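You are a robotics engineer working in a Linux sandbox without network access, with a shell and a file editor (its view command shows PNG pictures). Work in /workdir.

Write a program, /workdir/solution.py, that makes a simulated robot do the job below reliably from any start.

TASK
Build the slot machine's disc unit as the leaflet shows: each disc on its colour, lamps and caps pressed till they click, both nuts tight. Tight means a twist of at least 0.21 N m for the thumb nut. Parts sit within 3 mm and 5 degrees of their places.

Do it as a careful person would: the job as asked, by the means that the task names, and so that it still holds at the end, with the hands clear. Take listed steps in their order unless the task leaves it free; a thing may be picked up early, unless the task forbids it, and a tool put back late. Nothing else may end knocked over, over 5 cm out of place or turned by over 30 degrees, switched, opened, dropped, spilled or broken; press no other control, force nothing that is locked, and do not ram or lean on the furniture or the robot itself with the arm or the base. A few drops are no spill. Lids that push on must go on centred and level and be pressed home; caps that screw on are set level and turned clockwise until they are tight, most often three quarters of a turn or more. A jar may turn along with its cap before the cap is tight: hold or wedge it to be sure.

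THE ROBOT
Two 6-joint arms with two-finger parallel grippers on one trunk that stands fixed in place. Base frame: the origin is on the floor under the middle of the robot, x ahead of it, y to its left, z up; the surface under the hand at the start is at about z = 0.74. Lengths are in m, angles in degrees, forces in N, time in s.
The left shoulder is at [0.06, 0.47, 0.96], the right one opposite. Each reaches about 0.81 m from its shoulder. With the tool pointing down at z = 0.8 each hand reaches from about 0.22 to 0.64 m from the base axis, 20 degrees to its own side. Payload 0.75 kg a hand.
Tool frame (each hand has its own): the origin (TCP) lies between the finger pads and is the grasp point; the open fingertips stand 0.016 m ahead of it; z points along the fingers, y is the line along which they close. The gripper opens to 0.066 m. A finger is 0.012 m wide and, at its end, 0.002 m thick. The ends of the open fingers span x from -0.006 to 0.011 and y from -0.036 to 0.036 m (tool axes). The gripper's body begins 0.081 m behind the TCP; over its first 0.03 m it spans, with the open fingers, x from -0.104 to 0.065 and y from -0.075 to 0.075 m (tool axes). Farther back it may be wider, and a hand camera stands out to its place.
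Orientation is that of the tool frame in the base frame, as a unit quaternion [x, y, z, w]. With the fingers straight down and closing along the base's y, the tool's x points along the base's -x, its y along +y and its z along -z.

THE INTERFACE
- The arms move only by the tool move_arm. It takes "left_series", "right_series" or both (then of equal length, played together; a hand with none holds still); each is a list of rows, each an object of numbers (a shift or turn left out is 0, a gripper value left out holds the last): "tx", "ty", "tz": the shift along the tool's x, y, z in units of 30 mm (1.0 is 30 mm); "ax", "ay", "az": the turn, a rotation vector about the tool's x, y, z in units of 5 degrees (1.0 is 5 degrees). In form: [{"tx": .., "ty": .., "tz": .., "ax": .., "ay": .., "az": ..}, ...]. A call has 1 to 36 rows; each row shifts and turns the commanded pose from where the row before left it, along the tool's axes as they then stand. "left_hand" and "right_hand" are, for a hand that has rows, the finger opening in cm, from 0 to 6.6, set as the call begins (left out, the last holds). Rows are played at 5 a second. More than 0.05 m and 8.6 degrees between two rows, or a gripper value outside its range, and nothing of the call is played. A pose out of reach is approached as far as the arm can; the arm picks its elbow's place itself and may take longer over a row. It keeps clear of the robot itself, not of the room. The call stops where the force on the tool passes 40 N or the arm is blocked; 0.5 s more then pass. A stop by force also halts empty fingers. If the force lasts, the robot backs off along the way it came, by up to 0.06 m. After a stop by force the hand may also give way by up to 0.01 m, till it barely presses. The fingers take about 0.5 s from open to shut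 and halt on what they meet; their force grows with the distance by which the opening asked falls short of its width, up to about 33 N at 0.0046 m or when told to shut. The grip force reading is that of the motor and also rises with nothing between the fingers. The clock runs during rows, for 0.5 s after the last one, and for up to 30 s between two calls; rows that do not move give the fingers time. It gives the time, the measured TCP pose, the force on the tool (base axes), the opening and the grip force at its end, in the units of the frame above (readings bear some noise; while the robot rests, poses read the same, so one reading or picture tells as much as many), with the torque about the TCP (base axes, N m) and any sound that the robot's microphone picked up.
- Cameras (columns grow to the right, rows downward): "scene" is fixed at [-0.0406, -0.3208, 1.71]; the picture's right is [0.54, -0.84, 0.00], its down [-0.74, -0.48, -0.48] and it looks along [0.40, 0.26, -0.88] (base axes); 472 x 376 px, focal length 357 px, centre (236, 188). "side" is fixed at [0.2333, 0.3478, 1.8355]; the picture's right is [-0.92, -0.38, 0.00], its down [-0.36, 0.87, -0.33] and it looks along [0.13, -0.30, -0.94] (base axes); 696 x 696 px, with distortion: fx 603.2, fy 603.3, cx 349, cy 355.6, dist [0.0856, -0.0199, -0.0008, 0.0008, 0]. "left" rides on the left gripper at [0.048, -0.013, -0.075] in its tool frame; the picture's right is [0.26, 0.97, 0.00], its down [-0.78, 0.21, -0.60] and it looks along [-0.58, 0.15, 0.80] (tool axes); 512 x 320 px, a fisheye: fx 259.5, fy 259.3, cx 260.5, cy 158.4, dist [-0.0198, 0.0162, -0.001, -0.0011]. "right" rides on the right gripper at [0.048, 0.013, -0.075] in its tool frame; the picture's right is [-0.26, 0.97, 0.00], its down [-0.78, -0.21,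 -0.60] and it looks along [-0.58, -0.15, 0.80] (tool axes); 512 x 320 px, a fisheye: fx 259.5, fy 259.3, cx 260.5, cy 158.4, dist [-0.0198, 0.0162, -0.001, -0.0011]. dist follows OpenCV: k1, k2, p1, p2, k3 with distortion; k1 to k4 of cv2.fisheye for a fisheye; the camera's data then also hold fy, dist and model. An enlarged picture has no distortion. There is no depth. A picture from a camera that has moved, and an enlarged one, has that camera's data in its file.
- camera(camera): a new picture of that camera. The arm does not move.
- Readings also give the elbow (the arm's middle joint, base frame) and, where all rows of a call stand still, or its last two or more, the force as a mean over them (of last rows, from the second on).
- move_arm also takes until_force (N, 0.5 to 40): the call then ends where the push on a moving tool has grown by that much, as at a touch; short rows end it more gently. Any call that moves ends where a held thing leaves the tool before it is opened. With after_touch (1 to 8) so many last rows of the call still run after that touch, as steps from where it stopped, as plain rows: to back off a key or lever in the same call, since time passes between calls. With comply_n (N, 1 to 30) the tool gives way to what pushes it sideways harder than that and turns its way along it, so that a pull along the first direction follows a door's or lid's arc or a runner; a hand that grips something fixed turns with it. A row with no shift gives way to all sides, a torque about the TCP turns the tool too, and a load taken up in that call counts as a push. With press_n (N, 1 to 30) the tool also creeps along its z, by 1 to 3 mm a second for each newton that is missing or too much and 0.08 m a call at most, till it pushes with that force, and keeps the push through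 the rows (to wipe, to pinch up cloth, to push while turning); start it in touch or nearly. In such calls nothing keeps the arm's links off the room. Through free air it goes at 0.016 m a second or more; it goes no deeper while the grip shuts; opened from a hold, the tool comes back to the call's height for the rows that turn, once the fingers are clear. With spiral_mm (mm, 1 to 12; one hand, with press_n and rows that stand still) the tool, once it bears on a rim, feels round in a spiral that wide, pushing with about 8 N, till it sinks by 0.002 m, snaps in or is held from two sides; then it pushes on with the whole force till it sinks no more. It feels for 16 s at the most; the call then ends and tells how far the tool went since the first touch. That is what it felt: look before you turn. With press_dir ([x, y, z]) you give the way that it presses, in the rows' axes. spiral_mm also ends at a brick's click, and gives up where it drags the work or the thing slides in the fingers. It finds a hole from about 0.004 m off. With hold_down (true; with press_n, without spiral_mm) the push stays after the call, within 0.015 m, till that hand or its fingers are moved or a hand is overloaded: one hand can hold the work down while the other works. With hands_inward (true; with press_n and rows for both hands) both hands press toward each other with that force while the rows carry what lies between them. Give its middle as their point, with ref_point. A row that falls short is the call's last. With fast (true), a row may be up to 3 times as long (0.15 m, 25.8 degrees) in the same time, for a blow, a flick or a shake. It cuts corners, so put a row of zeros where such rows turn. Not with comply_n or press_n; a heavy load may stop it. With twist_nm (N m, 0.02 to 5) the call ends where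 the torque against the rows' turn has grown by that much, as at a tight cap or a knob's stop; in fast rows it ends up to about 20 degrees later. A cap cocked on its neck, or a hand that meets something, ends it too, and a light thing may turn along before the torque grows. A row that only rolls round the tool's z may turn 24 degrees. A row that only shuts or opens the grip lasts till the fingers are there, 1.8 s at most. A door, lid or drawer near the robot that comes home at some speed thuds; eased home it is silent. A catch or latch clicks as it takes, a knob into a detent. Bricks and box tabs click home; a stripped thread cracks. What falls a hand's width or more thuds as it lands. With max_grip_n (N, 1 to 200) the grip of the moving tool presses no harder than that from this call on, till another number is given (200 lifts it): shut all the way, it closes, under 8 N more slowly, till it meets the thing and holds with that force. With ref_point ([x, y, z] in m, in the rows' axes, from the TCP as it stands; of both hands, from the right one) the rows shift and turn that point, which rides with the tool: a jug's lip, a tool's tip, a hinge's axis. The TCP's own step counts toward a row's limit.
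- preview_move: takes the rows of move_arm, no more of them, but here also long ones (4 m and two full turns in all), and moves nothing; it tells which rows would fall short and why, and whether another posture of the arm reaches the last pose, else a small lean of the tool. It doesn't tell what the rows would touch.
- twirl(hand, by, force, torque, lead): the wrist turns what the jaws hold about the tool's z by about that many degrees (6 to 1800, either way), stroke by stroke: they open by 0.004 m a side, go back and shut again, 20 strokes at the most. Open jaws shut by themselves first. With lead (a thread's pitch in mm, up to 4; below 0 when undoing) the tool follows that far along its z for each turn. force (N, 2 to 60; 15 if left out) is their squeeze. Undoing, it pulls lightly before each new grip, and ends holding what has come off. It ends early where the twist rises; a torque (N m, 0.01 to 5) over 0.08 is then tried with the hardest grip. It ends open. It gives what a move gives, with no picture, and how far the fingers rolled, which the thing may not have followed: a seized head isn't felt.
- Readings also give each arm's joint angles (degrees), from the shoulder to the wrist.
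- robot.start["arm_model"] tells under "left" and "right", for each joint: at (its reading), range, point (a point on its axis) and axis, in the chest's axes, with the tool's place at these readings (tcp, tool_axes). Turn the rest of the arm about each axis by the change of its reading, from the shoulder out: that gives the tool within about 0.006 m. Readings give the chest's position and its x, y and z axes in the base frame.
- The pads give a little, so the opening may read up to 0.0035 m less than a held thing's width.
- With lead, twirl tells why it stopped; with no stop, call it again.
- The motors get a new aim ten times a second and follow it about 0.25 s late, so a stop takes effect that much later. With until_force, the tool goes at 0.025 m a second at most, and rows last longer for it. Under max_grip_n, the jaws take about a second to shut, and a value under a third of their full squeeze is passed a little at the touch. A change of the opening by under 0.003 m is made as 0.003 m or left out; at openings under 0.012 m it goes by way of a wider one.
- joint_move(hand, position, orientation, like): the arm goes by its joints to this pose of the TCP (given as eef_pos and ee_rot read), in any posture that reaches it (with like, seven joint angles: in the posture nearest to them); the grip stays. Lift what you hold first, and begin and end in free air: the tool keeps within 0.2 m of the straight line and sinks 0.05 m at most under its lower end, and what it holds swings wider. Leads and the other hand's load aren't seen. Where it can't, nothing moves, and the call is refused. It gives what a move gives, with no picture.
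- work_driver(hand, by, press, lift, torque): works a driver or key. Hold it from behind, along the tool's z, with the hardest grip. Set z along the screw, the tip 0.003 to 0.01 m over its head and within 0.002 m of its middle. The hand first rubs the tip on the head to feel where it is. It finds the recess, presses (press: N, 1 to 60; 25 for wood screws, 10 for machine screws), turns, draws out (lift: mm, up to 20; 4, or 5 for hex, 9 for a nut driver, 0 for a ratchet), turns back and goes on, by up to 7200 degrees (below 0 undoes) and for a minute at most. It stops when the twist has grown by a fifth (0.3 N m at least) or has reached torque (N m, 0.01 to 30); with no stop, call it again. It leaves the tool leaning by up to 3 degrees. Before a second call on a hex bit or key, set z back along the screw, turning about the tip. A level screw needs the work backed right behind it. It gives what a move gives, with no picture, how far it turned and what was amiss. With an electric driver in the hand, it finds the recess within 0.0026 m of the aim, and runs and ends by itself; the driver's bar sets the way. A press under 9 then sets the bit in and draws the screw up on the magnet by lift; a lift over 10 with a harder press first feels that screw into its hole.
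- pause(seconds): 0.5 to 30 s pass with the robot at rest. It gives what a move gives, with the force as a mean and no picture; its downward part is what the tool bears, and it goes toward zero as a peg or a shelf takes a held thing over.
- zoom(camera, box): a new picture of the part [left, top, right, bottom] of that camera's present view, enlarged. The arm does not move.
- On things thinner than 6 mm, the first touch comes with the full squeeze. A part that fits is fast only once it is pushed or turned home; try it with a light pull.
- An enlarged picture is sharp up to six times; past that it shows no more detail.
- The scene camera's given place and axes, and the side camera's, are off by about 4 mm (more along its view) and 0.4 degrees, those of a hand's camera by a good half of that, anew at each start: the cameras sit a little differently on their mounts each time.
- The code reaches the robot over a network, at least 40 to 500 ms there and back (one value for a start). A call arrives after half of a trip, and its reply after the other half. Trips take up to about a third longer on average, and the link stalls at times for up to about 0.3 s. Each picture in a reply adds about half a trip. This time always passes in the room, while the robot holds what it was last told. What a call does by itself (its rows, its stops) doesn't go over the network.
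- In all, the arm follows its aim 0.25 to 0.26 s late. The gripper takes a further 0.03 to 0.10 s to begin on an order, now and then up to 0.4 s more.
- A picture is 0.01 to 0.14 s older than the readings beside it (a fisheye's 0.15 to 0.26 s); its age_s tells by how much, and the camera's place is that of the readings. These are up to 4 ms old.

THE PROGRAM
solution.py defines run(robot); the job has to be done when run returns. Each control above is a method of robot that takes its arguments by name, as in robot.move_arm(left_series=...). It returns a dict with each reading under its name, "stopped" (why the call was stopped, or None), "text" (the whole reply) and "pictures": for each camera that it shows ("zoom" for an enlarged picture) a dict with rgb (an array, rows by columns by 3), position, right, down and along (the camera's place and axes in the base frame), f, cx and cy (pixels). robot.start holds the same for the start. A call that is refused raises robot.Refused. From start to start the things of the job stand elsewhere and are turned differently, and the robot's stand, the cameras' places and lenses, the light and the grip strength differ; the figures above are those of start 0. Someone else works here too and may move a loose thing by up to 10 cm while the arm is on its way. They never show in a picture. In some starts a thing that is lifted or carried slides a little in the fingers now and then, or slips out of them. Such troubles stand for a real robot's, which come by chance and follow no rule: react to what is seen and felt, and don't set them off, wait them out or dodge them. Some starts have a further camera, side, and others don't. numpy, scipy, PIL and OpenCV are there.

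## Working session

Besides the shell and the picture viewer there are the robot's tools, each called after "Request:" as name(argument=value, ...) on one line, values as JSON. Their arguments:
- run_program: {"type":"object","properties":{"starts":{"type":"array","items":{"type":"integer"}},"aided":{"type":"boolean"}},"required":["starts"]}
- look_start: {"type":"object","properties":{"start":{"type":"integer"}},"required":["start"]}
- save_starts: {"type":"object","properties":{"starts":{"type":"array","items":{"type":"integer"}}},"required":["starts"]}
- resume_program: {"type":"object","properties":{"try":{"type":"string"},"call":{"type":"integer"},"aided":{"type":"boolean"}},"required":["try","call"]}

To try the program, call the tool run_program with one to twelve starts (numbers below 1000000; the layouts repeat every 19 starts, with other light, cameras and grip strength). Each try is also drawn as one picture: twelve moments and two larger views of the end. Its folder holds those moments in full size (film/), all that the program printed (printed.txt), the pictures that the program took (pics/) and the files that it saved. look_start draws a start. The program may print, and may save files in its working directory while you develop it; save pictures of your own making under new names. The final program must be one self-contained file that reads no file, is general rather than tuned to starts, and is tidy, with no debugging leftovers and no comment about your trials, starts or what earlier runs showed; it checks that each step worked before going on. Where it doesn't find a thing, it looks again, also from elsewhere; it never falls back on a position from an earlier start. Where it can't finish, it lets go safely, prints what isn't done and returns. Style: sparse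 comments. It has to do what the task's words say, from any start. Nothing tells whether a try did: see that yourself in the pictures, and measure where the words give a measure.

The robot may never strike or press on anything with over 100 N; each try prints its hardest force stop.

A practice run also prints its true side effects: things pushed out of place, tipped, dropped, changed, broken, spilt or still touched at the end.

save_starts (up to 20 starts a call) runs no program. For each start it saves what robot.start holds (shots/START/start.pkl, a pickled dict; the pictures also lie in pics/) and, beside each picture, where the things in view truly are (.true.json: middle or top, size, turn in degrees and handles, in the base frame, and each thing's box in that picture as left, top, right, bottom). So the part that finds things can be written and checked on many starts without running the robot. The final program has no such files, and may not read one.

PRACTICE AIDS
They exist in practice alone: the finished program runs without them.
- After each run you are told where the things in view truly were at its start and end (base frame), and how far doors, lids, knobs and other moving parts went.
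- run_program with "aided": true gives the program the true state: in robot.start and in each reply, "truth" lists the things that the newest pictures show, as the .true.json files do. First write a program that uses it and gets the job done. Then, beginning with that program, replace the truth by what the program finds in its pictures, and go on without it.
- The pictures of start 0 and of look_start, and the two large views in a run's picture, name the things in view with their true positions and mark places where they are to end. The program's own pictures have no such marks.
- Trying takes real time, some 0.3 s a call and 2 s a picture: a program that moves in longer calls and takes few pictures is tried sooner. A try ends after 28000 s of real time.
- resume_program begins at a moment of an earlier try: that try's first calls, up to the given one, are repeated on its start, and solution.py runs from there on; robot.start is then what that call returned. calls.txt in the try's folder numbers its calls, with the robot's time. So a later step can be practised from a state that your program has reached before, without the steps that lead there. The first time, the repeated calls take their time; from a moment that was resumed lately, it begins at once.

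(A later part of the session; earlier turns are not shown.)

```bash
cd /workdir && cat src/1_geom.py src/2_vision.py
```

```text
"""Builds the slot machine's disc unit: lamps, discs, hub caps, spacers, window bar, thumb nuts.

Outlines of the parts are fitted to the pictures. One Kalman filter takes these fits and
estimates the places of the parts together with the errors of the arms and cameras.
"""
from contextlib import suppress
from functools import cached_property
from itertools import chain, permutations, product
from types import SimpleNamespace

import cv2
import numpy as np
from numpy.linalg import inv, norm
from scipy.ndimage import maximum_filter1d
from scipy.spatial import ConvexHull
from scipy.spatial.transform import Rotation

MM, DEG = 1e-3, np.pi / 180
UP = np.array([0., 0., 1.])


class Failed(Exception):
    pass


# ---------------------------------------------------------------- geometry

def ry(a):
    c, s = np.cos(a), np.sin(a)
    return np.array([[c, 0, s], [0, 1, 0], [-s, 0, c]])


def rz(a):
    c, s = np.cos(a), np.sin(a)
    return np.array([[c, -s, 0], [s, c, 0], [0, 0, 1]])


def pose(R=None, p=(0, 0, 0)):
    T = np.eye(4)
    T[:3, 3] = p
    if R is not None:
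        T[:3, :3] = R
    return T


def turn(v):
    return cv2.Rodrigues(np.array(v, float))[0]


def rotvec(R):
    return Rotation.from_matrix(R).as_rotvec()


def move(x):
    return pose(turn(x[3:6]), x[:3])


def twist(T):
    return np.r_[T[:3, 3], rotvec(T[:3, :3])]


def apply(T, points):
    return np.asarray(points) @ T[:3, :3].T + T[:3, 3]


def raised(T, by):
    return pose(p=UP * by) @ T


def blend(A, B, share):
    return A @ move(twist(inv(A) @ B) * share)


def unit(v):
    return v / (norm(v, axis=-1, keepdims=True) + 1e-12)


def heading(v):
    return np.arctan2(v[1], v[0])


def lean(T):
    return np.arccos(np.clip(T[2, 2], -1, 1))


def swing(a, b):
    """The least rotation that takes direction a to direction b."""
    axis = np.cross(a, b)
    return turn(unit(axis) * np.arctan2(norm(axis), a @ b))


def adjoint(T):
    R = T[:3, :3]
    return np.block([[R, np.cross(T[:3, 3], R.T).T], [np.zeros((3, 3)), R]])


def ring(radius, z, n=24):
    a = np.linspace(0, 2 * np.pi, n, endpoint=False)
    return np.c_[radius * np.cos(a), radius * np.sin(a), z + 0 * a]


def sigmas(mm, deg):
    return np.r_[np.ones(3) * mm * MM, np.ones(3) * deg * DEG]


def spread(mm, deg):
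    return np.diag(sigmas(mm, deg) ** 2)


# ---------------------------------------------------------------- shapes (mm)

class Shape:
    """Edges and solids of a thing. An edge's tone is +1 where it is brighter outside."""

    def __init__(self):
        self.curves, self.rods, self.boxes, self.profile = [], [], [], []

    @staticmethod
    def _segment(a, b, tone=0):
        a, b = np.array(a, float), np.array(b, float)
        n = int(np.clip(norm(b - a), 8, 90))
        t = (np.arange(n)[:, None] + .5) / n
        return (a + t * (b - a)) * MM, np.tile(unit(b - a), (n, 1)), tone

    def line(self, a, b, tone=0):
        self.curves.append(self._segment(a, b, tone))
        return self

    def circle(self, x, y, z, r, tone=0):
        a = np.linspace(0, 2 * np.pi, int(np.clip(r * 8, 12, 160)), endpoint=False)
        c, s = np.cos(a), np.sin(a)
        self.curves.append((np.c_[x + r * c, y + r * s, z + 0 * a] * MM, np.c_[-s, c, 0 * a], tone))
        return self

    def rect(self, x, y, z, a, b):
        corners = [(x - a, y - b, z), (x + a, y - b, z), (x + a, y + b, z), (x - a, y + b, z)]
        for i in range(4):
            self.line(corners[i - 1], corners[i])
        return self

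    def rod(self, x, y, r, z0, z1, outlined=True):
        self.rods.append((x, y, r, z0, z1, outlined))
        return self

    def peg(self, x, y, z0, top, chamfer):
        self.rod(x, y, 3.97, z0, top - chamfer).circle(x, y, top - chamfer, 3.97)
        return self.circle(x, y, top, 3.97 - chamfer)

    def turned(self, *profile):
        """A convex body round the z axis, by r, z and whether that corner shows other than in silhouette."""
        self.profile = profile
        return self

    def box(self, low, high):
        self.boxes.append((np.array(low), np.array(high)))
        return self

    def edges(self, eye):
        curves = list(self.curves)
        for x, y, r, z0, z1, outlined in self.rods:
            d = eye[:2] / MM - (x, y)
            if outlined and norm(d) > 1.3 * r:
                for sign in (1, -1):
                    a = heading(d) + sign * np.arccos(r / norm(d))
                    p = (x + r * np.cos(a), y + r * np.sin(a))
                    curves.append(self._segment((*p, z0), (*p, z1)))
        out, below = ring(1, 0, 90), None
        for (r0, z0, crisp), (r1, z1, _) in zip(self.profile, self.profile[1:]):
            facing = (out @ eye / MM - r0) * (z1 - z0) > (r1 - r0) * (eye[2] / MM - z0)
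            curves += [self._segment(r0 * v + z0 * UP, r1 * v + z1 * UP) for v in out[facing != np.roll(facing, 1)]]
            if r0:
                seen = out[facing | below if crisp else facing != below]
                curves.append(((r0 * seen + z0 * UP) * MM, seen @ rz(np.pi / 2).T, 0))
            below = facing
        points, tangents, tones = zip(*curves)
        group = np.repeat(np.arange(len(curves)), [len(p) for p in points])
        return np.vstack(points), np.vstack(tangents), np.array(tones)[group], group

    def hides(self, eye, points, grow=-.08):
        P = points / MM
        D = eye / MM - P
        D[np.abs(D) < 1e-9] = 1e-9
        hidden = np.zeros(len(P), bool)
        a = (D[:, :2] ** 2).sum(1)
        for x, y, r, z0, z1, _ in self.rods:
            o = P[:, :2] - (x, y)
            b = (o * D[:, :2]).sum(1)
            h = b * b - a * ((o * o).sum(1) - (r + grow) ** 2)
            root = np.sqrt(np.maximum(h, 0))
            t0, t1 = np.sort([(z0 - grow - P[:, 2]) / D[:, 2], (z1 + grow - P[:, 2]) / D[:, 2]], 0)
            hidden |= (np.maximum((-b - root) / a, t0).clip(0) < np.minimum((root - b) / a, t1).clip(max=1))
        for low, high in self.boxes:
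            t0, t1 = np.sort([(low - grow - P) / D, (high + grow - P) / D], 0)
            hidden |= t0.max(1).clip(0) < t1.min(1).clip(max=1)
        return hidden

    def distance(self, points, floor=-np.inf):
        """How near the points come to the solids, or to the room under them."""
        P = points / MM
        gaps = [(norm(P[:, :2] - (x, y), axis=1) - r, np.abs(P[:, 2] - P[:, 2].clip(floor, top)))
                for x, y, r, _, top, _ in self.rods]
        gaps += [(norm((P - P.clip(low, high))[:, :2], axis=1), P[:, 2] - high[2]) for low, high in self.boxes]
        return norm(np.maximum(gaps, 0), axis=1).min() * MM


TABLE_Z, TRAY_Z, REST_Z, PLATE_Z = .74, .744, .754, .772
AXLE_X, AXLE_Y, PIN_Y, STUD_X = (-110, 0, 110), 2.65, -31.35, 185
AXLE_TOP, PIN_TOP, STUD_TOP, STUD_SHOULDER, COLLAR_TOP, PAD_TOP = 50.3, 9.8, 46.6, 35, 10.55, 1.2


def chassis_shape():
    shape = Shape().rect(0, 0, 0, 199.6, 64.9).box((-199, -64, -8), (199, 64, -1))
    for x in AXLE_X:
        shape.circle(x, AXLE_Y, .74, 14.54).circle(x, AXLE_Y, COLLAR_TOP, 7.93)
        shape.rod(x, AXLE_Y, 7.93, 0, COLLAR_TOP).peg(x, AXLE_Y, COLLAR_TOP, AXLE_TOP, 1.2)
        shape.rect(x, PIN_Y, PAD_TOP, 15.15, 10.11).peg(x, PIN_Y, PAD_TOP, PIN_TOP, 1.2)
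        for dx, dy in product((-15.51, 15.51), repeat=2):
            shape.circle(x + dx, AXLE_Y + dy, .8, 2.96)
    for x in (-STUD_X, STUD_X):
        shape.peg(x, PIN_Y, 0, STUD_TOP, 1)
    return shape


def disc_shape():
    shape = Shape().circle(0, 0, 14.7, 47.28, 1).circle(0, 0, 14.7, 48.2, -1).circle(0, 0, 14.7, 50)
    shape.rod(0, 0, 50, 10, 14.7, False).rod(0, 0, 12.02, 14.7, 30).circle(0, 0, 14.7, 12.02)
    return shape.circle(0, 0, 30, 12.02).circle(0, 0, 30, 4.28)


def bar_shape():
    shape = Shape().rect(0, 0, 6, 200, 17.97).rect(0, 0, 0, 200, 17.97)
    for x, r in ((-STUD_X, 4.77), (-110, 12.4), (0, 12.4), (110, 12.4), (STUD_X, 4.77)):
        shape.circle(x, 0, 6, r)
    return shape.box((-200, -17.97, 0), (200, 17.97, 6))


def domed_shape(*dome):
    (r, wall, _), top = dome[0], dome[-1][1]
    return Shape().rod(0, 0, r, 0, wall, False).turned((0, 0, 0), (4.3, 0, 1), (r, 0, 1), *dome, (0, top, 0))


def tube_shape(r, wall, top_r, top):
    shape = Shape().circle(0, 0, 0, r).rod(0, 0, r, 0, wall).circle(0, 0, top, top_r)
    return shape.circle(0, 0, 0, 4.37).circle(0, 0, top, 4.37)


def nut_shape():
    shape = tube_shape(7.76, 5, 13.1, 14.6).circle(0, 0, 5, 13.1)
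    return shape.rod(0, 0, 13.1, 5, 14.6, False).rod(0, 0, 13.9, 6.6, 13)


def finger_shape(opening):
    shape = Shape()
    for sign in (1, -1):
        def at(x, y, z):
            return x, sign * (opening / MM / 2 + y), z
        shape.line(at(12.25, 11.6, -4), at(8.25, 2.8, 16), sign)
        shape.line(at(8.25, -.1, 16), at(-1.35, -.1, 16), sign)
        shape.line(at(-1.35, -.1, 16), at(-8.6, 1.9, -4), sign)
    return shape


FINGER_SOLIDS = [ConvexHull(np.array(corners) * MM).equations for corners in (
    [(8.3, 0, 16), (-1.4, 0, 16), (8.3, 2.8, 16), (-1.4, 2.8, 16), (12.3, 11.6, -4),
     (24.4, 13, -40), (29, 5.5, -42), (-22, 5.7, -42), (-17, 13, -40)],
    [(27, 5, -41), (32, 4.5, -49), (32, 23, -47), (26, 29, -59), (30, 5, -70), (25, 35, -75),
     (-22, 5.7, -42), (-30, 7, -70), (-20, 30, -60)])]


class Kind:
    """A sort of thing.

    face: its only sharp edges when upright; rim: the height of its widest outline;
    hold: the height of the grip; size: the length that tells its distance.
    """

    def __init__(self, name, shape, count=0, ground=TRAY_Z, face=None, **mm):
        self.name, self.shape, self.count, self.ground, self.face = name, shape, count, ground, face
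        vars(self).update({key: value * MM for key, value in mm.items()})

    def middle(self, T):
        return apply(T, UP * self.height / 2)

    def foot(self, T):
        """The point under its middle that is as low as it reaches."""
        return self.middle(T) - UP * (self.height * abs(T[2, 2]) + self.width * np.sin(lean(T))) / 2


CHASSIS = Kind('chassis', chassis_shape(), 1, PLATE_Z, radius=210, height=50, rim=0, size=60)
BAR = Kind('bar', bar_shape(), 1, REST_Z, radius=200, height=6, rim=6, size=15, width=36, hold=3)
DISC = Kind('disc', disc_shape(), 3, TABLE_Z, radius=50, height=30, rim=14.7, size=30, width=24, hold=23.5)
LAMP = Kind('lamp', domed_shape((7.5, 14, 0), (6, 16.8, 1), (3, 18, 0)), 3,
            radius=7.5, height=18, rim=14, size=7, width=15, hold=11)
CAP = Kind('cap', domed_shape((8.47, 14.1, 1), (4.9, 16.1, 0)), 3,
           radius=8.5, height=16, rim=14, size=7, width=17, hold=9.5)
SPACER = Kind('spacer', tube_shape(8.98, 28.05, 8.98, 28.05), 2, radius=9, height=28, rim=28, size=9, width=18, hold=19)
NUT = Kind('nut', nut_shape(), 2, face=Shape().circle(0, 0, 14.6, 13.1).circle(0, 0, 14.6, 4.33),
           radius=13.5, height=15, rim=14.6, size=10, width=28, hold=9)
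REST = Kind('rest', Shape().box((-151, -10, -14), (151, 10, -6)).box((-151, -35, -14), (-139, 35, -1))
            .box((139, -35, -14), (151, 35, -1)), radius=155)
STAND_X, STAND_Z = .18, .79
STAND = Shape().box((-500, -600, STAND_Z / MM), (STAND_X / MM, 600, 833))
for base_y in (-470, 470):
    STAND.rod(60, base_y, 100, 833, 850).rod(60, base_y, 70, 850, 1000)


# ---------------------------------------------------------------- pictures

class View:
    def __init__(self, camera, picture):
        self.camera, self.rgb = camera, picture['rgb']
        self.f = np.array([picture['f'], picture.get('fy', picture['f'])])
        self.centre = np.array([picture['cx'], picture['cy']]) - .5
        self.model, self.dist = picture.get('model'), picture.get('dist')
        axes = np.column_stack([picture['right'], picture['down'], picture['along']])
        self.read = pose(turn(rotvec(axes)), picture['position'])
        self.image = cv2.GaussianBlur(self.rgb.astype(np.float32), (0, 0), .7)
        self.size = np.array(self.rgb.shape[1::-1])

    @cached_property
    def grain(self):
        return grain(self.image)

    def pose(self):
        return self.camera.eye(self.read)

    def project(self, P):
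        if self.model == 'fisheye':
            r = np.hypot(P[..., 0], P[..., 1]) + 1e-12
            t = np.arctan2(r, P[..., 2])
            xy = P[..., :2] * (t * np.polyval([*self.dist[::-1], 1], t * t) / r)[..., None]
        else:
            xy = P[..., :2] / np.maximum(P[..., 2:], 1e-3)
            if self.dist is not None:
                q = (xy ** 2).sum(-1, keepdims=True).clip(max=1.5)
                xy = xy * (1 + q * (self.dist[0] + q * self.dist[1]))
        return xy * self.f + self.centre

    def pixels(self, points):
        return self.project(apply(inv(self.pose()), points))

    def inside(self, uv, margin=3):
        return ((uv > margin) & (uv < self.size - 1 - margin)).all(-1)

    def sample(self, uv, how=cv2.INTER_LINEAR):
        uv = uv.astype(np.float32)
        return cv2.remap(self.image, uv[..., 0], uv[..., 1], how, borderMode=cv2.BORDER_REPLICATE)


def visible_edges(view, shape, M, blocked):
    eye = inv(M)[:3, 3]
    P, D, tone, group = shape.edges(eye)
    seen = apply(M, P)
    uv = view.project(seen)
    i = np.flatnonzero((seen[:, 2] > .01) & view.inside(uv))
    i = i[np.unique(np.c_[group[i], uv[i] // 4] @ (1e6, 1e3, 1), return_index=True)[1]]
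    i = i[~shape.hides(eye, P[i])]
    if blocked and len(i):
        i = i[~blocked(seen[i])]
    along = unit(view.project(apply(M, P[i] + D[i] * 1e-4)) - uv[i])
    return P[i], uv[i], np.c_[-along[:, 1], along[:, 0]], tone[i], group[i]


def nearest_edges(view, uv, normal, tone, reach):
    """Offset along each normal to the most likely edge, and how clear that edge is."""
    t = np.arange(-reach - 1, reach + 1.01, .5)
    across = uv[:, None] + t[:, None] * normal[:, None]
    along = np.c_[-normal[:, 1], normal[:, 0]][:, None]
    profile = sum(view.sample(across + k * along, cv2.INTER_CUBIC) for k in (-1.5, 0, 1.5)) / 3
    change = profile[:, 2:] - profile[:, :-2]
    grey = change.mean(2)
    slope = np.sqrt(grey ** 2 + 2 * change.var(2))
    mid = slope[:, 1:-1]
    strength = mid / (1 + .012 * profile[:, 2:-2].mean(2))
    peak = (mid > slope[:, :-2]) & (mid >= slope[:, 2:]) & (strength > 1)
    peak &= grey[:, 1:-1] * tone[:, None] >= 0
    score = peak * np.sqrt(np.abs(strength)) * np.exp(-1.5 * (t[2:-2] / reach) ** 2)
    k, row = score.argmax(1), np.arange(len(uv))
    a, b, c = slope[row, k], slope[row, k + 1], slope[row, k + 2]
    offset = t[k + 2] + .25 * np.clip((a - c) / np.minimum(a - 2 * b + c, -1e-6), -1, 1)
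    return offset, (score[row, k] > 0) * np.minimum(strength[row, k] / 4, 1)


def grain(image):
    """The direction of the edge at each pixel, as cosine and sine of twice its normal's angle."""
    smooth = cv2.GaussianBlur(image, (0, 0), 1.2)
    gx, gy = (cv2.Sobel(smooth, cv2.CV_32F, *d, scale=1 / 8) for d in ((1, 0), (0, 1)))
    xx, xy, yy = (gx * gx).mean(2), (gx * gy).mean(2), (gy * gy).mean(2)
    total = xx + yy + (1.5 + .015 * smooth.mean(2)) ** 2
    return (xx - yy) / total, 2 * xy / total


def best_shift(view, uv, normal, reach):
    """The shift in the picture that lays the outline best onto edges of its own direction."""
    A, B = (np.pad(g, reach) for g in view.grain)
    n, total = 2 * reach + 1, 0
    for (u, v), (x, y) in zip(np.rint(uv).astype(int), normal.tolist()):
        total = total + A[v:v + n, u:u + n] * (x * x - y * y) + B[v:v + n, u:u + n] * (2 * x * y)
    far = np.linspace(-1, 1, n) ** 2
    v, u = np.unravel_index((total * (1 - .1 * (far[:, None] + far))).argmax(), (n, n))
    return np.array([u, v]) - reach


def fit_outline(view, shape, M0, cov, blocked=None, search=0, guess=np.zeros(6)):
    """Fits the pose M0 @ move(x) of a shape in the camera; x has the prior covariance cov."""
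    x, prior = guess, inv(cov)
    for step, reach in enumerate((12, 8, 6, 4, 3, 2.5) if search else (6, 4, 3, 2.5)):
        P, uv, normal, tone, group = visible_edges(view, shape, M0 @ move(x), blocked)
        if len(P) < 12:
            return SimpleNamespace(score=0, count=0, total=len(P))
        if search and not step:
            uv = uv + best_shift(view, uv, normal, int(search))
        miss, clear = nearest_edges(view, uv, normal, tone, reach)
        goal = uv + miss[:, None] * normal
        soft = reach / 3.5
        trust = clear / (1 + np.bincount(group, clear)[group] / 15) * min(1, (.7 / soft) ** 2) / .4 ** 2
        for _ in range(4):
            at = view.project(apply(M0 @ move(x), P))
            J = np.column_stack([((view.project(apply(M0 @ move(x + e * 1e-6), P)) - at) * normal).sum(1)
                                 for e in np.eye(6)]) / 1e-6
            weight = trust / (1 + (miss / soft) ** 2) ** 2
            info = J.T @ (J * weight[:, None]) + prior
            miss = ((goal - at) * normal).sum(1)
            dx = np.linalg.solve(info, J.T @ (weight * miss) - prior @ x)
            x, miss = x + dx, miss - J @ dx
    good = (clear > .35) & (np.abs(miss) < 1)
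    return SimpleNamespace(x=x, M=M0 @ move(x), cov=inv(info), score=good.mean(), count=good.sum(),
                           total=len(P), surprise=np.sqrt(x @ prior @ x))


def sound(fit, score=.6, count=25):
    return fit.score >= score and fit.count >= count * (.6 if fit.score > .85 else 1) and fit.surprise < 7
```

```bash
cd /workdir && cat src/3_world.py src/4_arm.py
```

```text
# ---------------------------------------------------------------- what is where

class World:
    """The robot's latest readings and a Kalman filter over arms, cameras and things."""

    def __init__(self, robot):
        self.robot, self.reading = robot, robot.start
        self.x, self.P = np.zeros(0), np.zeros((0, 0))
        self.arms, self.things, self.clicks = [], [], 0

    def do(self, control, **arguments):
        reply = getattr(self.robot, control)(**arguments)
        self.clicks += any(word in str(reply.get('heard')) for word in ('snap', 'click'))
        if 'left_eef_pos' in reply:
            self.reading = reply
        return reply

    def all(self, kind):
        return [thing for thing in self.things if thing.kind is kind]

    def slots(self, sigma):
        first = len(self.x)
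        self.x = np.r_[self.x, np.zeros(len(sigma))]
        self.P = np.pad(self.P, (0, len(sigma)))
        self.P[first:, first:] = np.diag(np.square(sigma))
        return list(range(first, len(self.x)))

    def loosen(self, slots, sigma):
        self.P[slots, slots] += np.square(sigma)

    def sensitivity(self, function, slots):
        """The pose that function gives, and how it changes with the filter's state."""
        T = function()
        H, back = np.zeros((6, len(self.x))), inv(T)
        for i in set(slots):
            self.x[i] += 1e-6
            D = back @ function()
            self.x[i] -= 1e-6
            H[:, i] = D[(0, 1, 2, 2, 0, 1), (3, 3, 3, 1, 2, 0)] / 1e-6
        return T, H

    def near(self, point, but):
        return [thing for thing in self.things
                if thing is not but and norm((thing.place() - point)[:2]) < thing.kind.radius + .15]

    def room(self, points, but=None):
        gaps = [thing.distance(points) for thing in self.near(points.mean(0), but)]
        return min(gaps + [STAND.distance(points) - .003])

    def blocker(self, view, but=None):
        eye = view.pose()
        others = [(t.kind.shape, inv(t.pose()) @ eye) for t in self.things if t is not but]

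        def blocked(points):
            hidden = view.camera.hides(points)
            for shape, T in others:
                hidden |= shape.hides(T[:3, 3], apply(T, points), .25)
            return hidden
        return blocked

    def match(self, view, thing, doubt=None, blocked=True):
        """Fits a thing to a picture; doubt is how far it may have moved unseen."""
        M0, H = self.sensitivity(lambda: inv(view.pose()) @ thing.pose(), view.camera.slots + thing.chain())
        A = adjoint(inv(M0))
        slop = A @ spread(*view.camera.slop) @ A.T * (1 if view.dist is None else 30)
        shape = thing.kind.face if thing.kind.face and thing.upright() else thing.kind.shape
        P = visible_edges(view, shape, M0, None)[0]
        if len(P) < 12:
            return SimpleNamespace(score=0, count=0, total=0)
        sight = P.mean(0) - inv(M0)[:3, 3]
        slop[:3, :3] += np.outer(sight, sight) * (.2 * norm(sight) / view.f[0] / thing.kind.size) ** 2
        doubt = np.zeros(6) if doubt is None else doubt
        unseen = H[:, thing.slots] * doubt
        S = H @ self.P @ H.T + slop + unseen @ unseen.T
        at = view.project(apply(M0, P))
        J = np.stack([view.project(apply(M0 @ move(e * 1e-6), P)) - at for e in np.eye(6)], -1) / 1e-6
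        root = np.linalg.cholesky(S)
        shift = norm(J.mean(0) @ root, 2)
        # A shift is found by search; other large changes of the outline get guesses of their own.
        _, size, ways = np.linalg.svd((J - J.mean(0)).reshape(-1, 6) @ root / np.sqrt(len(P)), False)
        guesses = [np.zeros(6)] + [sign * root @ way for way in ways[size > 3][:3] for sign in (1.2, -1.2)]
        search = min(3.5 * shift, 110) if shift > 2 else 0
        hidden = self.blocker(view, thing) if blocked else None
        best = None
        for guess in guesses:
            fit = fit_outline(view, shape, M0, S, hidden, search, guess)
            if best is None or fit.score * fit.count > best.score * best.count:
                best = fit
            if best.score > .85 and best.count > 40:
                break
        vars(best).update(view=view, thing=thing, M0=M0, H=H, S=S, slop=slop, doubt=doubt)
        return best

    def accept(self, fit):
        self.loosen(fit.thing.slots, fit.doubt)
        gain = self.P @ fit.H.T @ inv(fit.S)
        wanted = fit.x - fit.slop @ np.linalg.solve(fit.S, fit.x)
        self.x += gain @ fit.x
        for _ in range(2):
            self.x += gain @ (wanted - twist(inv(fit.view.pose() @ fit.M0) @ fit.thing.pose()))
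        self.P -= gain @ (fit.S - fit.cov) @ gain.T
        self.P = (self.P + self.P.T) / 2
        for thing in self.things + [fit.thing]:
            thing.fold()

    def see(self, view, thing, *doubts, score=.6, count=25, blocked=True):
        """Whether the thing is found, with one doubt after another; None if too little of it is in view."""
        for doubt in doubts or [None]:
            fit = self.match(view, thing, doubt, blocked)
            if sound(fit, score, count):
                self.accept(fit)
                return True
            if fit.total < count or sound(fit, score, 0):
                return None
        return False


class Thing:
    """A rigid thing that stands in the room, or rides on a parent: a hand or the chassis."""

    def __init__(self, world, kind, parent=None, colour=None):
        self.world, self.kind, self.T, self.parent, self.colour = world, kind, pose(), parent, colour
        self.slots = world.slots(sigmas(.05, .02))

    def __str__(self):
        return f'{self.colour} {self.kind.name}' if self.colour else self.kind.name

    def local(self):
        return self.T @ move(self.world.x[self.slots])

    def pose(self):
        return self.parent.pose() @ self.local() if self.parent else self.local()

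    def place(self):
        return self.pose()[:3, 3]

    def upright(self):
        return lean(self.pose()) < 8 * DEG

    def across(self, tool):
        """How wide it is for the fingers of a tool in that pose."""
        return self.kind.height if abs(self.pose()[:3, 2] @ tool[:3, 1]) > .7 else self.kind.width

    def distance(self, points):
        return self.kind.shape.distance(apply(inv(self.pose()), points), -np.inf if self.upright() else 0)

    def hides(self, eye, points):
        back = inv(self.pose())
        return self.kind.shape.hides(apply(back, eye), apply(back, points), 1)

    def chain(self):
        return self.slots + (self.parent.chain() if self.parent else [])

    def fold(self):
        self.T = self.local()
        self.world.x[self.slots] = 0

    def reset(self, T, sigma, parent=None):
        world = self.world
        self.T, self.parent = T, parent
        world.x[self.slots] = world.P[self.slots] = world.P[:, self.slots] = 0
        world.loosen(self.slots, sigma)

    def attach(self, parent, sigma):
        world = self.world
        T, H = world.sensitivity(lambda: inv(parent.pose()) @ self.pose() if parent else self.pose(),
                                 self.chain() + (parent.chain() if parent else []))
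        F = np.eye(len(world.x))
        F[self.slots] = H
        world.P = F @ world.P @ F.T
        self.T, self.parent = T, parent
        world.x[self.slots] = 0
        world.loosen(self.slots, sigma)


class Camera:
    slop = .3, .03

    def __init__(self, world, name, sigma=sigmas((4, 4, 8), .4)):
        self.world, self.name = world, name
        self.slots = world.slots(sigma)
        self.lens = View(self, world.robot.start['pictures'][name])

    def eye(self, read=None):
        return self.lens.read @ move(self.world.x[self.slots])

    def hides(self, points):
        """Which of the points, in the camera's frame, lie behind the robot's own parts."""
        hidden = np.zeros(len(points), bool)
        for arm in self.world.arms:
            body, wrist = apply(arm.pose(), [(-.01, 0, -.11), (0, 0, -HAND)])
            links = np.linspace([wrist, arm.shoulder], arm['elbow'], 6).reshape(-1, 3)
            balls = apply(inv(self.eye()), [body, *links])
            hidden |= (norm(np.cross(unit(points)[:, None], balls), axis=2) < [.08] + [.04] * len(links)).any(1)
        return hidden

    def picture(self):
        return View(self, self.world.do('camera', camera=self.name)['pictures'][self.name])

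    def zoom(self, middle, side):
        side = int(min(side, *self.lens.size))
        left, top = np.clip(np.asarray(middle) - side / 2, 0, self.lens.size - side).astype(int).tolist()
        reply = self.world.do('zoom', camera=self.name, box=[left, top, left + side, top + side])
        return View(self, reply['pictures']['zoom'])

    def look_at(self, point, radius):
        p = apply(inv(self.eye()), point)
        side = 2 * self.lens.f[0] * np.arctan(radius / norm(p))
        return self.zoom(self.lens.project(p), max(side, self.lens.size.max() / 6))


# ---------------------------------------------------------------- arms

UPPER, CROOK, FORE, HAND = np.hypot(.3, .06), np.arctan2(.06, .3), .3, .2
PAD, AXIS_PAD, TIP_PAD = np.array([[3.5, 0, 11.5], [.5, 0, 11.5], [3.5, 0, 13.5]]) * MM
CLEAR_Z, WIDE = .89, .066
LOWEST, HIGHEST = np.array([[-170, -100, 8, -150, 12, -166], [170, 68, 172, 150, 120, 166]]) * DEG
MIRROR = np.array([-1, 1, 1, -1, 1, -1])
WAY = np.array([1, 1, 1, 1, -1, 1])
RUN_UP = np.array([1.1, 2.2, 1.8, .8, .3, 1]) * DEG * WAY
GIVE_PER_NM = np.array([.55, .235, .225, .6, .42, 0]) * DEG
FINGER_POINTS = np.vstack([np.linspace(a, b, 5) for line in (
    [(8.3, 2.8, 16), (12.3, 11.6, -4), (24.4, 13, -40), (32, 23, -47), (26, 29, -59), (25, 35, -75)],
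    [(3.5, 2.8, 16), (3.5, 11.6, -4), (3.5, 13, -40), (3, 29, -59)],
    [(-1.4, 2.8, 16), (-6, 11.6, -4), (-17, 13, -40), (-20, 29, -59), (-20, 35, -75)],
    [(8.3, 0, 16), (18, 2.5, -12), (32, 4.5, -49)],
    [(-1.4, 0, 16), (-12, 2.5, -12), (-22, 5.7, -42), (-30, 7, -70)]) for a, b in zip(line, line[1:])]) * MM
BODY_POINTS = np.array([*product((-104, -82, -60, -20, 20), range(-75, 76, 15), [-81]),
                        *product([-104], range(-75, 76, 15), [-100, -120]),
                        *product([66], range(-36, 37, 9), [-62, -80])]) * MM


def hand_points(opening):
    finger = FINGER_POINTS + (0, opening / 2, 0)
    return np.vstack([finger, finger * (1, -1, 1), BODY_POINTS])


def forward(q):
    """Tool pose, from the shoulder, for six joint angles."""
    R = rz(q[0]) @ ry(q[1])
    elbow = R @ (.06, 0, .3)
    R = R @ ry(q[2])
    wrist = elbow + R[:, 2] * FORE
    R = R @ rz(q[3]) @ ry(q[4]) @ rz(q[5])
    return pose(R, wrist + R[:, 2] * HAND)


def inverse(T):
    wrist = T[:3, 3] - T[:3, 2] * HAND
    bend = np.arccos(np.clip((wrist @ wrist - UPPER ** 2 - FORE ** 2) / (2 * UPPER * FORE), -1, .999))
    q0 = heading(wrist)
    q1 = (np.arctan2(norm(wrist[:2]), wrist[2]) - CROOK
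          - np.arctan2(FORE * np.sin(bend), UPPER + FORE * np.cos(bend)))
    M = (rz(q0) @ ry(q1 + bend + CROOK)).T @ T[:3, :3]
    return np.array([q0, q1, bend + CROOK, heading(M[:, 2]), lean(M), np.arctan2(M[2, 1], -M[2, 0])])


def tool_at(point, yaw, tilt=0., pad=PAD):
    """Tool pose with the pads at point; by tilt the fingers point from straight down toward yaw."""
    R = rz(yaw) @ ry(np.pi - tilt)
    return pose(R, point - R @ pad)


def about(point, R):
    return pose(R, point - R @ point)


def rows_between(A, B, n=None):
    x = twist(inv(A) @ B)
    n = n or int(max(norm(x[:3]) / .04, norm(x[3:]) / (8 * DEG))) + 1
    return [dict(zip(('tx', 'ty', 'tz', 'ax', 'ay', 'az'),
                     np.r_[turn(-x[3:] * i / n) @ x[:3] / n / .03, x[3:] / n / (5 * DEG)].tolist()))
            for i in range(n)]


def play(aims, rest=1, **options):
    """Sends each arm through its list of joint commands, all arms in step."""
    world = next(iter(aims)).world
    rows = {arm: [] for arm in aims}
    for step in zip(*aims.values()):
        n = max(len(rows_between(forward(arm.aim), forward(q))) for arm, q in zip(aims, step))
        for arm, q in zip(aims, step):
            rows[arm] += rows_between(forward(arm.aim), forward(q), n)
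            arm.aim = q
    for first in range(0, max(map(len, rows.values())) + rest, 36):
        series = {arm.name + '_series': (rows[arm] + [{}] * rest)[first:first + 36] for arm in aims}
        reply = world.do('move_arm', **series, **options)
        if reply['stopped'] or 'out of reach' in reply['text']:
            for arm in aims:
                arm.aim = arm.joints()
                arm.relax()
            return False
    return True


def glide(aims, n):
    """A short move that ends softly."""
    if len(aims) == 1:
        return all(arm.jump(q) for arm, q in aims.items())
    shares = (1 - np.cos(np.linspace(0, np.pi, n + 1)[1:])) / 2
    return play({arm: [arm.aim + (q - arm.aim) * s for s in shares] for arm, q in aims.items()}, 0)


def approach(goals, rise, tolerance, tries=5):
    """Comes down on goals {arm: (pose, point of the tool)} till each point is near enough.

    The joints stick, and jump when nudged. So each try takes a run-up, always from the same side.
    """
    for i in range(tries):
        over = {arm: arm.lead(arm.solve(raised(T, rise)), WAY) for arm, (T, _) in goals.items()}
        glide({arm: q - RUN_UP for arm, q in over.items()}, 3)
        glide(over, 4)
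        free = {arm: arm['force'] for arm in goals}
        glide({arm: arm.lead(arm.solve(T), WAY) for arm, (T, _) in goals.items()}, 5)
        for arm, (T, _) in goals.items():
            if (arm.pose() - T)[2, 3] > .003 and norm(arm['force'] - free[arm]) > 6:
                arm.balk(T, f'something is in the way of the {arm.name} hand')
            arm.trail += np.clip(arm.solve(T) - arm.joints(), -.6 * DEG, .6 * DEG) / (1.4 + .6 * i)
        if all(arm.miss(*goal) < tolerance * (1 + .15 * i) for arm, goal in goals.items()):
            return True
    return False


def sink(depths):
    return glide({arm: arm.aim + arm.solve(raised(arm.pose(), -depth)) - arm.joints()
                  for arm, depth in depths.items()}, 4)


class Arm(Camera):
    """An arm with its hand camera. Poses are true ones unless they are called commands."""
    slop = .15, .05

    def __init__(self, world, name):
        super().__init__(world, name, np.r_[sigmas(2.5, .25), np.array([1, .6, .6, 3, 2, 3]) * DEG,
                                            sigmas((2.5, 2.5, 4), .25)])
        self.sign = 1 if name == 'left' else -1
        self.shoulder = np.array([.06, .47 * self.sign, .96])
        side = self.sign
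        self.seat = pose(turn(rotvec([[.256 * side, -.7756, -.577], [.9667, .2054 * side, .1527 * side],
                                      [0, -.5968, .8023]])), (.0473, -.0126 * side, -.0752))
        self.home = tool_at(np.array([.33, .42 * side, 1]), -.2 * side)
        self.other = self.load = self.parsed = None
        self.aim, self.trail, self.tilt, self.shunned = self.joints(), np.zeros(6), 0, []
        self.fingers = Thing(world, Kind('fingers', None, size=30), self)
        world.arms.append(self)

    def __getitem__(self, key):
        return np.array(self.world.reading[f'{self.name}_{key}'])

    def chain(self):
        return self.slots

    def joints(self):
        if self.parsed is not self.world.reading:
            self.parsed = self.world.reading
            self.q = inverse(pose(Rotation.from_quat(self['ee_rot']).as_matrix(), self['eef_pos'] - self.shoulder))
        return self.q

    def base(self):
        return pose(p=self.shoulder) @ move(self.world.x[self.slots[:6]])

    def pose(self, q=None):
        return self.base() @ forward((self.joints() if q is None else q) + self.world.x[self.slots[6:12]])

    def solve(self, T):
        return inverse(inv(self.base()) @ T) - self.world.x[self.slots[6:12]]

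    def mount(self):
        return self.seat @ move(self.world.x[self.slots[12:]])

    def eye(self, read=None):
        q = None if read is None else inverse(pose(p=-self.shoulder) @ read @ inv(self.seat))
        return self.pose(q) @ self.mount()

    def hides(self, points):
        hidden = np.zeros(len(points), bool)
        for sign, faces in product((1, -1), FINGER_SOLIDS):
            T = pose(np.diag([1, sign, 1]), (0, -self['grip_width'] / 2, 0)) @ self.mount()
            here = apply(T, points) @ faces[:, :3].T + faces[:, 3] - .6 * MM
            there = faces[:, :3] @ T[:3, 3] + faces[:, 3] - .6 * MM
            t = here / (here - there + 1e-15)
            hidden |= np.where(here > there, t, 0).max(1).clip(0) < np.where(here > there, 1, t).min(1).clip(max=1)
        return hidden

    def stretch(self, T):
        return norm(apply(T, (0, 0, -HAND)) - self.base()[:3, 3])

    def bearing(self, point):
        return heading(point - self.shoulder)

    def miss(self, T, point):
        return norm((apply(T, point) - apply(self.pose(), point)) * (1, 1, .4))

    def lead(self, q, way):
        """The command under which the joints, turning that way, get to q."""
        reach = norm(forward(q)[:2, 3])
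        sag = np.array([0, -2.4 * reach, -.45, 0, 0, 0])
        friction = np.array([.27, .3 + .95 * reach, .45, .1, .1, .18])
        return q + (sag + friction * way) * DEG + self.trail

    def jump(self, q, or_rows=True):
        T = forward(q)
        like = np.insert(q * (MIRROR if self.sign > 0 else 1) / DEG, 2, 0)
        try:
            reply = self.world.do('joint_move', hand=self.name, position=(T[:3, 3] + self.shoulder).tolist(),
                                  orientation=Rotation.from_matrix(T[:3, :3]).as_quat().tolist(), like=like.tolist())
        except self.world.robot.Refused:
            return or_rows and play({self: [q]})
        self.aim = self.joints() if reply['stopped'] else q
        return not reply['stopped']

    def relax(self):
        self.jump(self.lead(self.joints(), 0), or_rows=False)

    def pushing(self, force):
        """What a command needs in addition, for the tool to push straight down."""
        q = self.joints()
        lever = np.array([apply(self.pose(q + e * 1e-6) - self.pose(q), PAD)[2] for e in np.eye(6)]) / 1e-6
        return -GIVE_PER_NM * lever * force

    def bear(self, force):
        return self.jump(self.lead(self.joints(), WAY) + self.pushing(force))

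    def path(self, poses):
        qs = np.array([self.joints()] + [self.solve(T) for T in poses])
        ways = np.clip(np.diff(qs, axis=0) / (.3 * DEG), -1, 1)
        return [self.lead(qs[0], ways[0])] + [self.lead(q, way) for q, way in zip(qs[1:], ways)]

    def go(self, *poses, opening=None):
        options = {} if opening is None else {self.name + '_hand': min(opening * 100, 6.6)}
        return play({self: self.path(poses)}, **options)

    def in_reach(self, T, stretch=.59):
        inward = unit((self.shoulder - T[:3, 3]) * (1, 1, 0)) * max(0, self.stretch(T) - stretch)
        off_stand = max(0, STAND_X + .035 - T[0, 3]), 0, 0
        return pose(p=inward + off_stand) @ T

    def clear_height(self, T):
        """How high the tool passes over a spot; a load is carried no higher than it need be."""
        if not self.load:
            return CLEAR_Z
        points = apply(T, np.vstack([hand_points(self.load.kind.width),
                                     apply(self.load.local(), ring(self.load.kind.radius, 0))])) - UP * T[2, 3]
        return next((z for z in np.arange(.8, CLEAR_Z, .01) if self.world.room(points + UP * z, self.load) > .018),
                    CLEAR_Z)

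    def lift(self, by):
        return self.go(raised(self.pose(), by / 3), self.in_reach(raised(self.pose(), by), .6))

    def travel(self, T, opening=None):
        """Up, over everything on the way, and down to T."""
        here, way = self.pose(), []
        if norm((here - T)[:2, 3]) > .015 or norm(twist(inv(here) @ T)[3:]) > .2:
            qa, qb = self.solve(here), self.solve(T)
            n = int(max(norm((here - T)[:3, 3]) / .03, np.abs(qa - qb).max() / (7 * DEG))) + 1
            way = [self.pose(q) for q in np.linspace(qa, qb, n + 1)]
            heights = maximum_filter1d([self.clear_height(W) for W in way], 3)
            way = [self.in_reach(raised(W, max(0, z - W[2, 3]))) for W, z in zip(way, heights)]
        if not self.go(*way, T, opening=opening):
            if self.load and not self.holds():
                raise Failed(f'the {self.load} has slipped')
            self.balk(T, f'the {self.name} arm was stopped on its way')

    def balk(self, T, why):
        self.shunned.append(T)
        raise Failed(why)

    def retire(self):
        if norm((self.pose() - self.home)[:3, 3]) > .1:
            self.travel(self.home)

    def holds(self):
        return abs(self['grip_width'] + .0015 - self.load.across(self.pose())) < .0035

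    def twist(self):
        return self['moment'] @ -self.pose()[:3, 2]

    def grip(self, opening, force=200, rest=4):
        return play({self: []}, rest, max_grip_n=force, **{self.name + '_hand': min(opening * 100, 6.6)})

    def glance(self, side=260):
        return self.zoom((self.lens.centre[0], 0), side)
```

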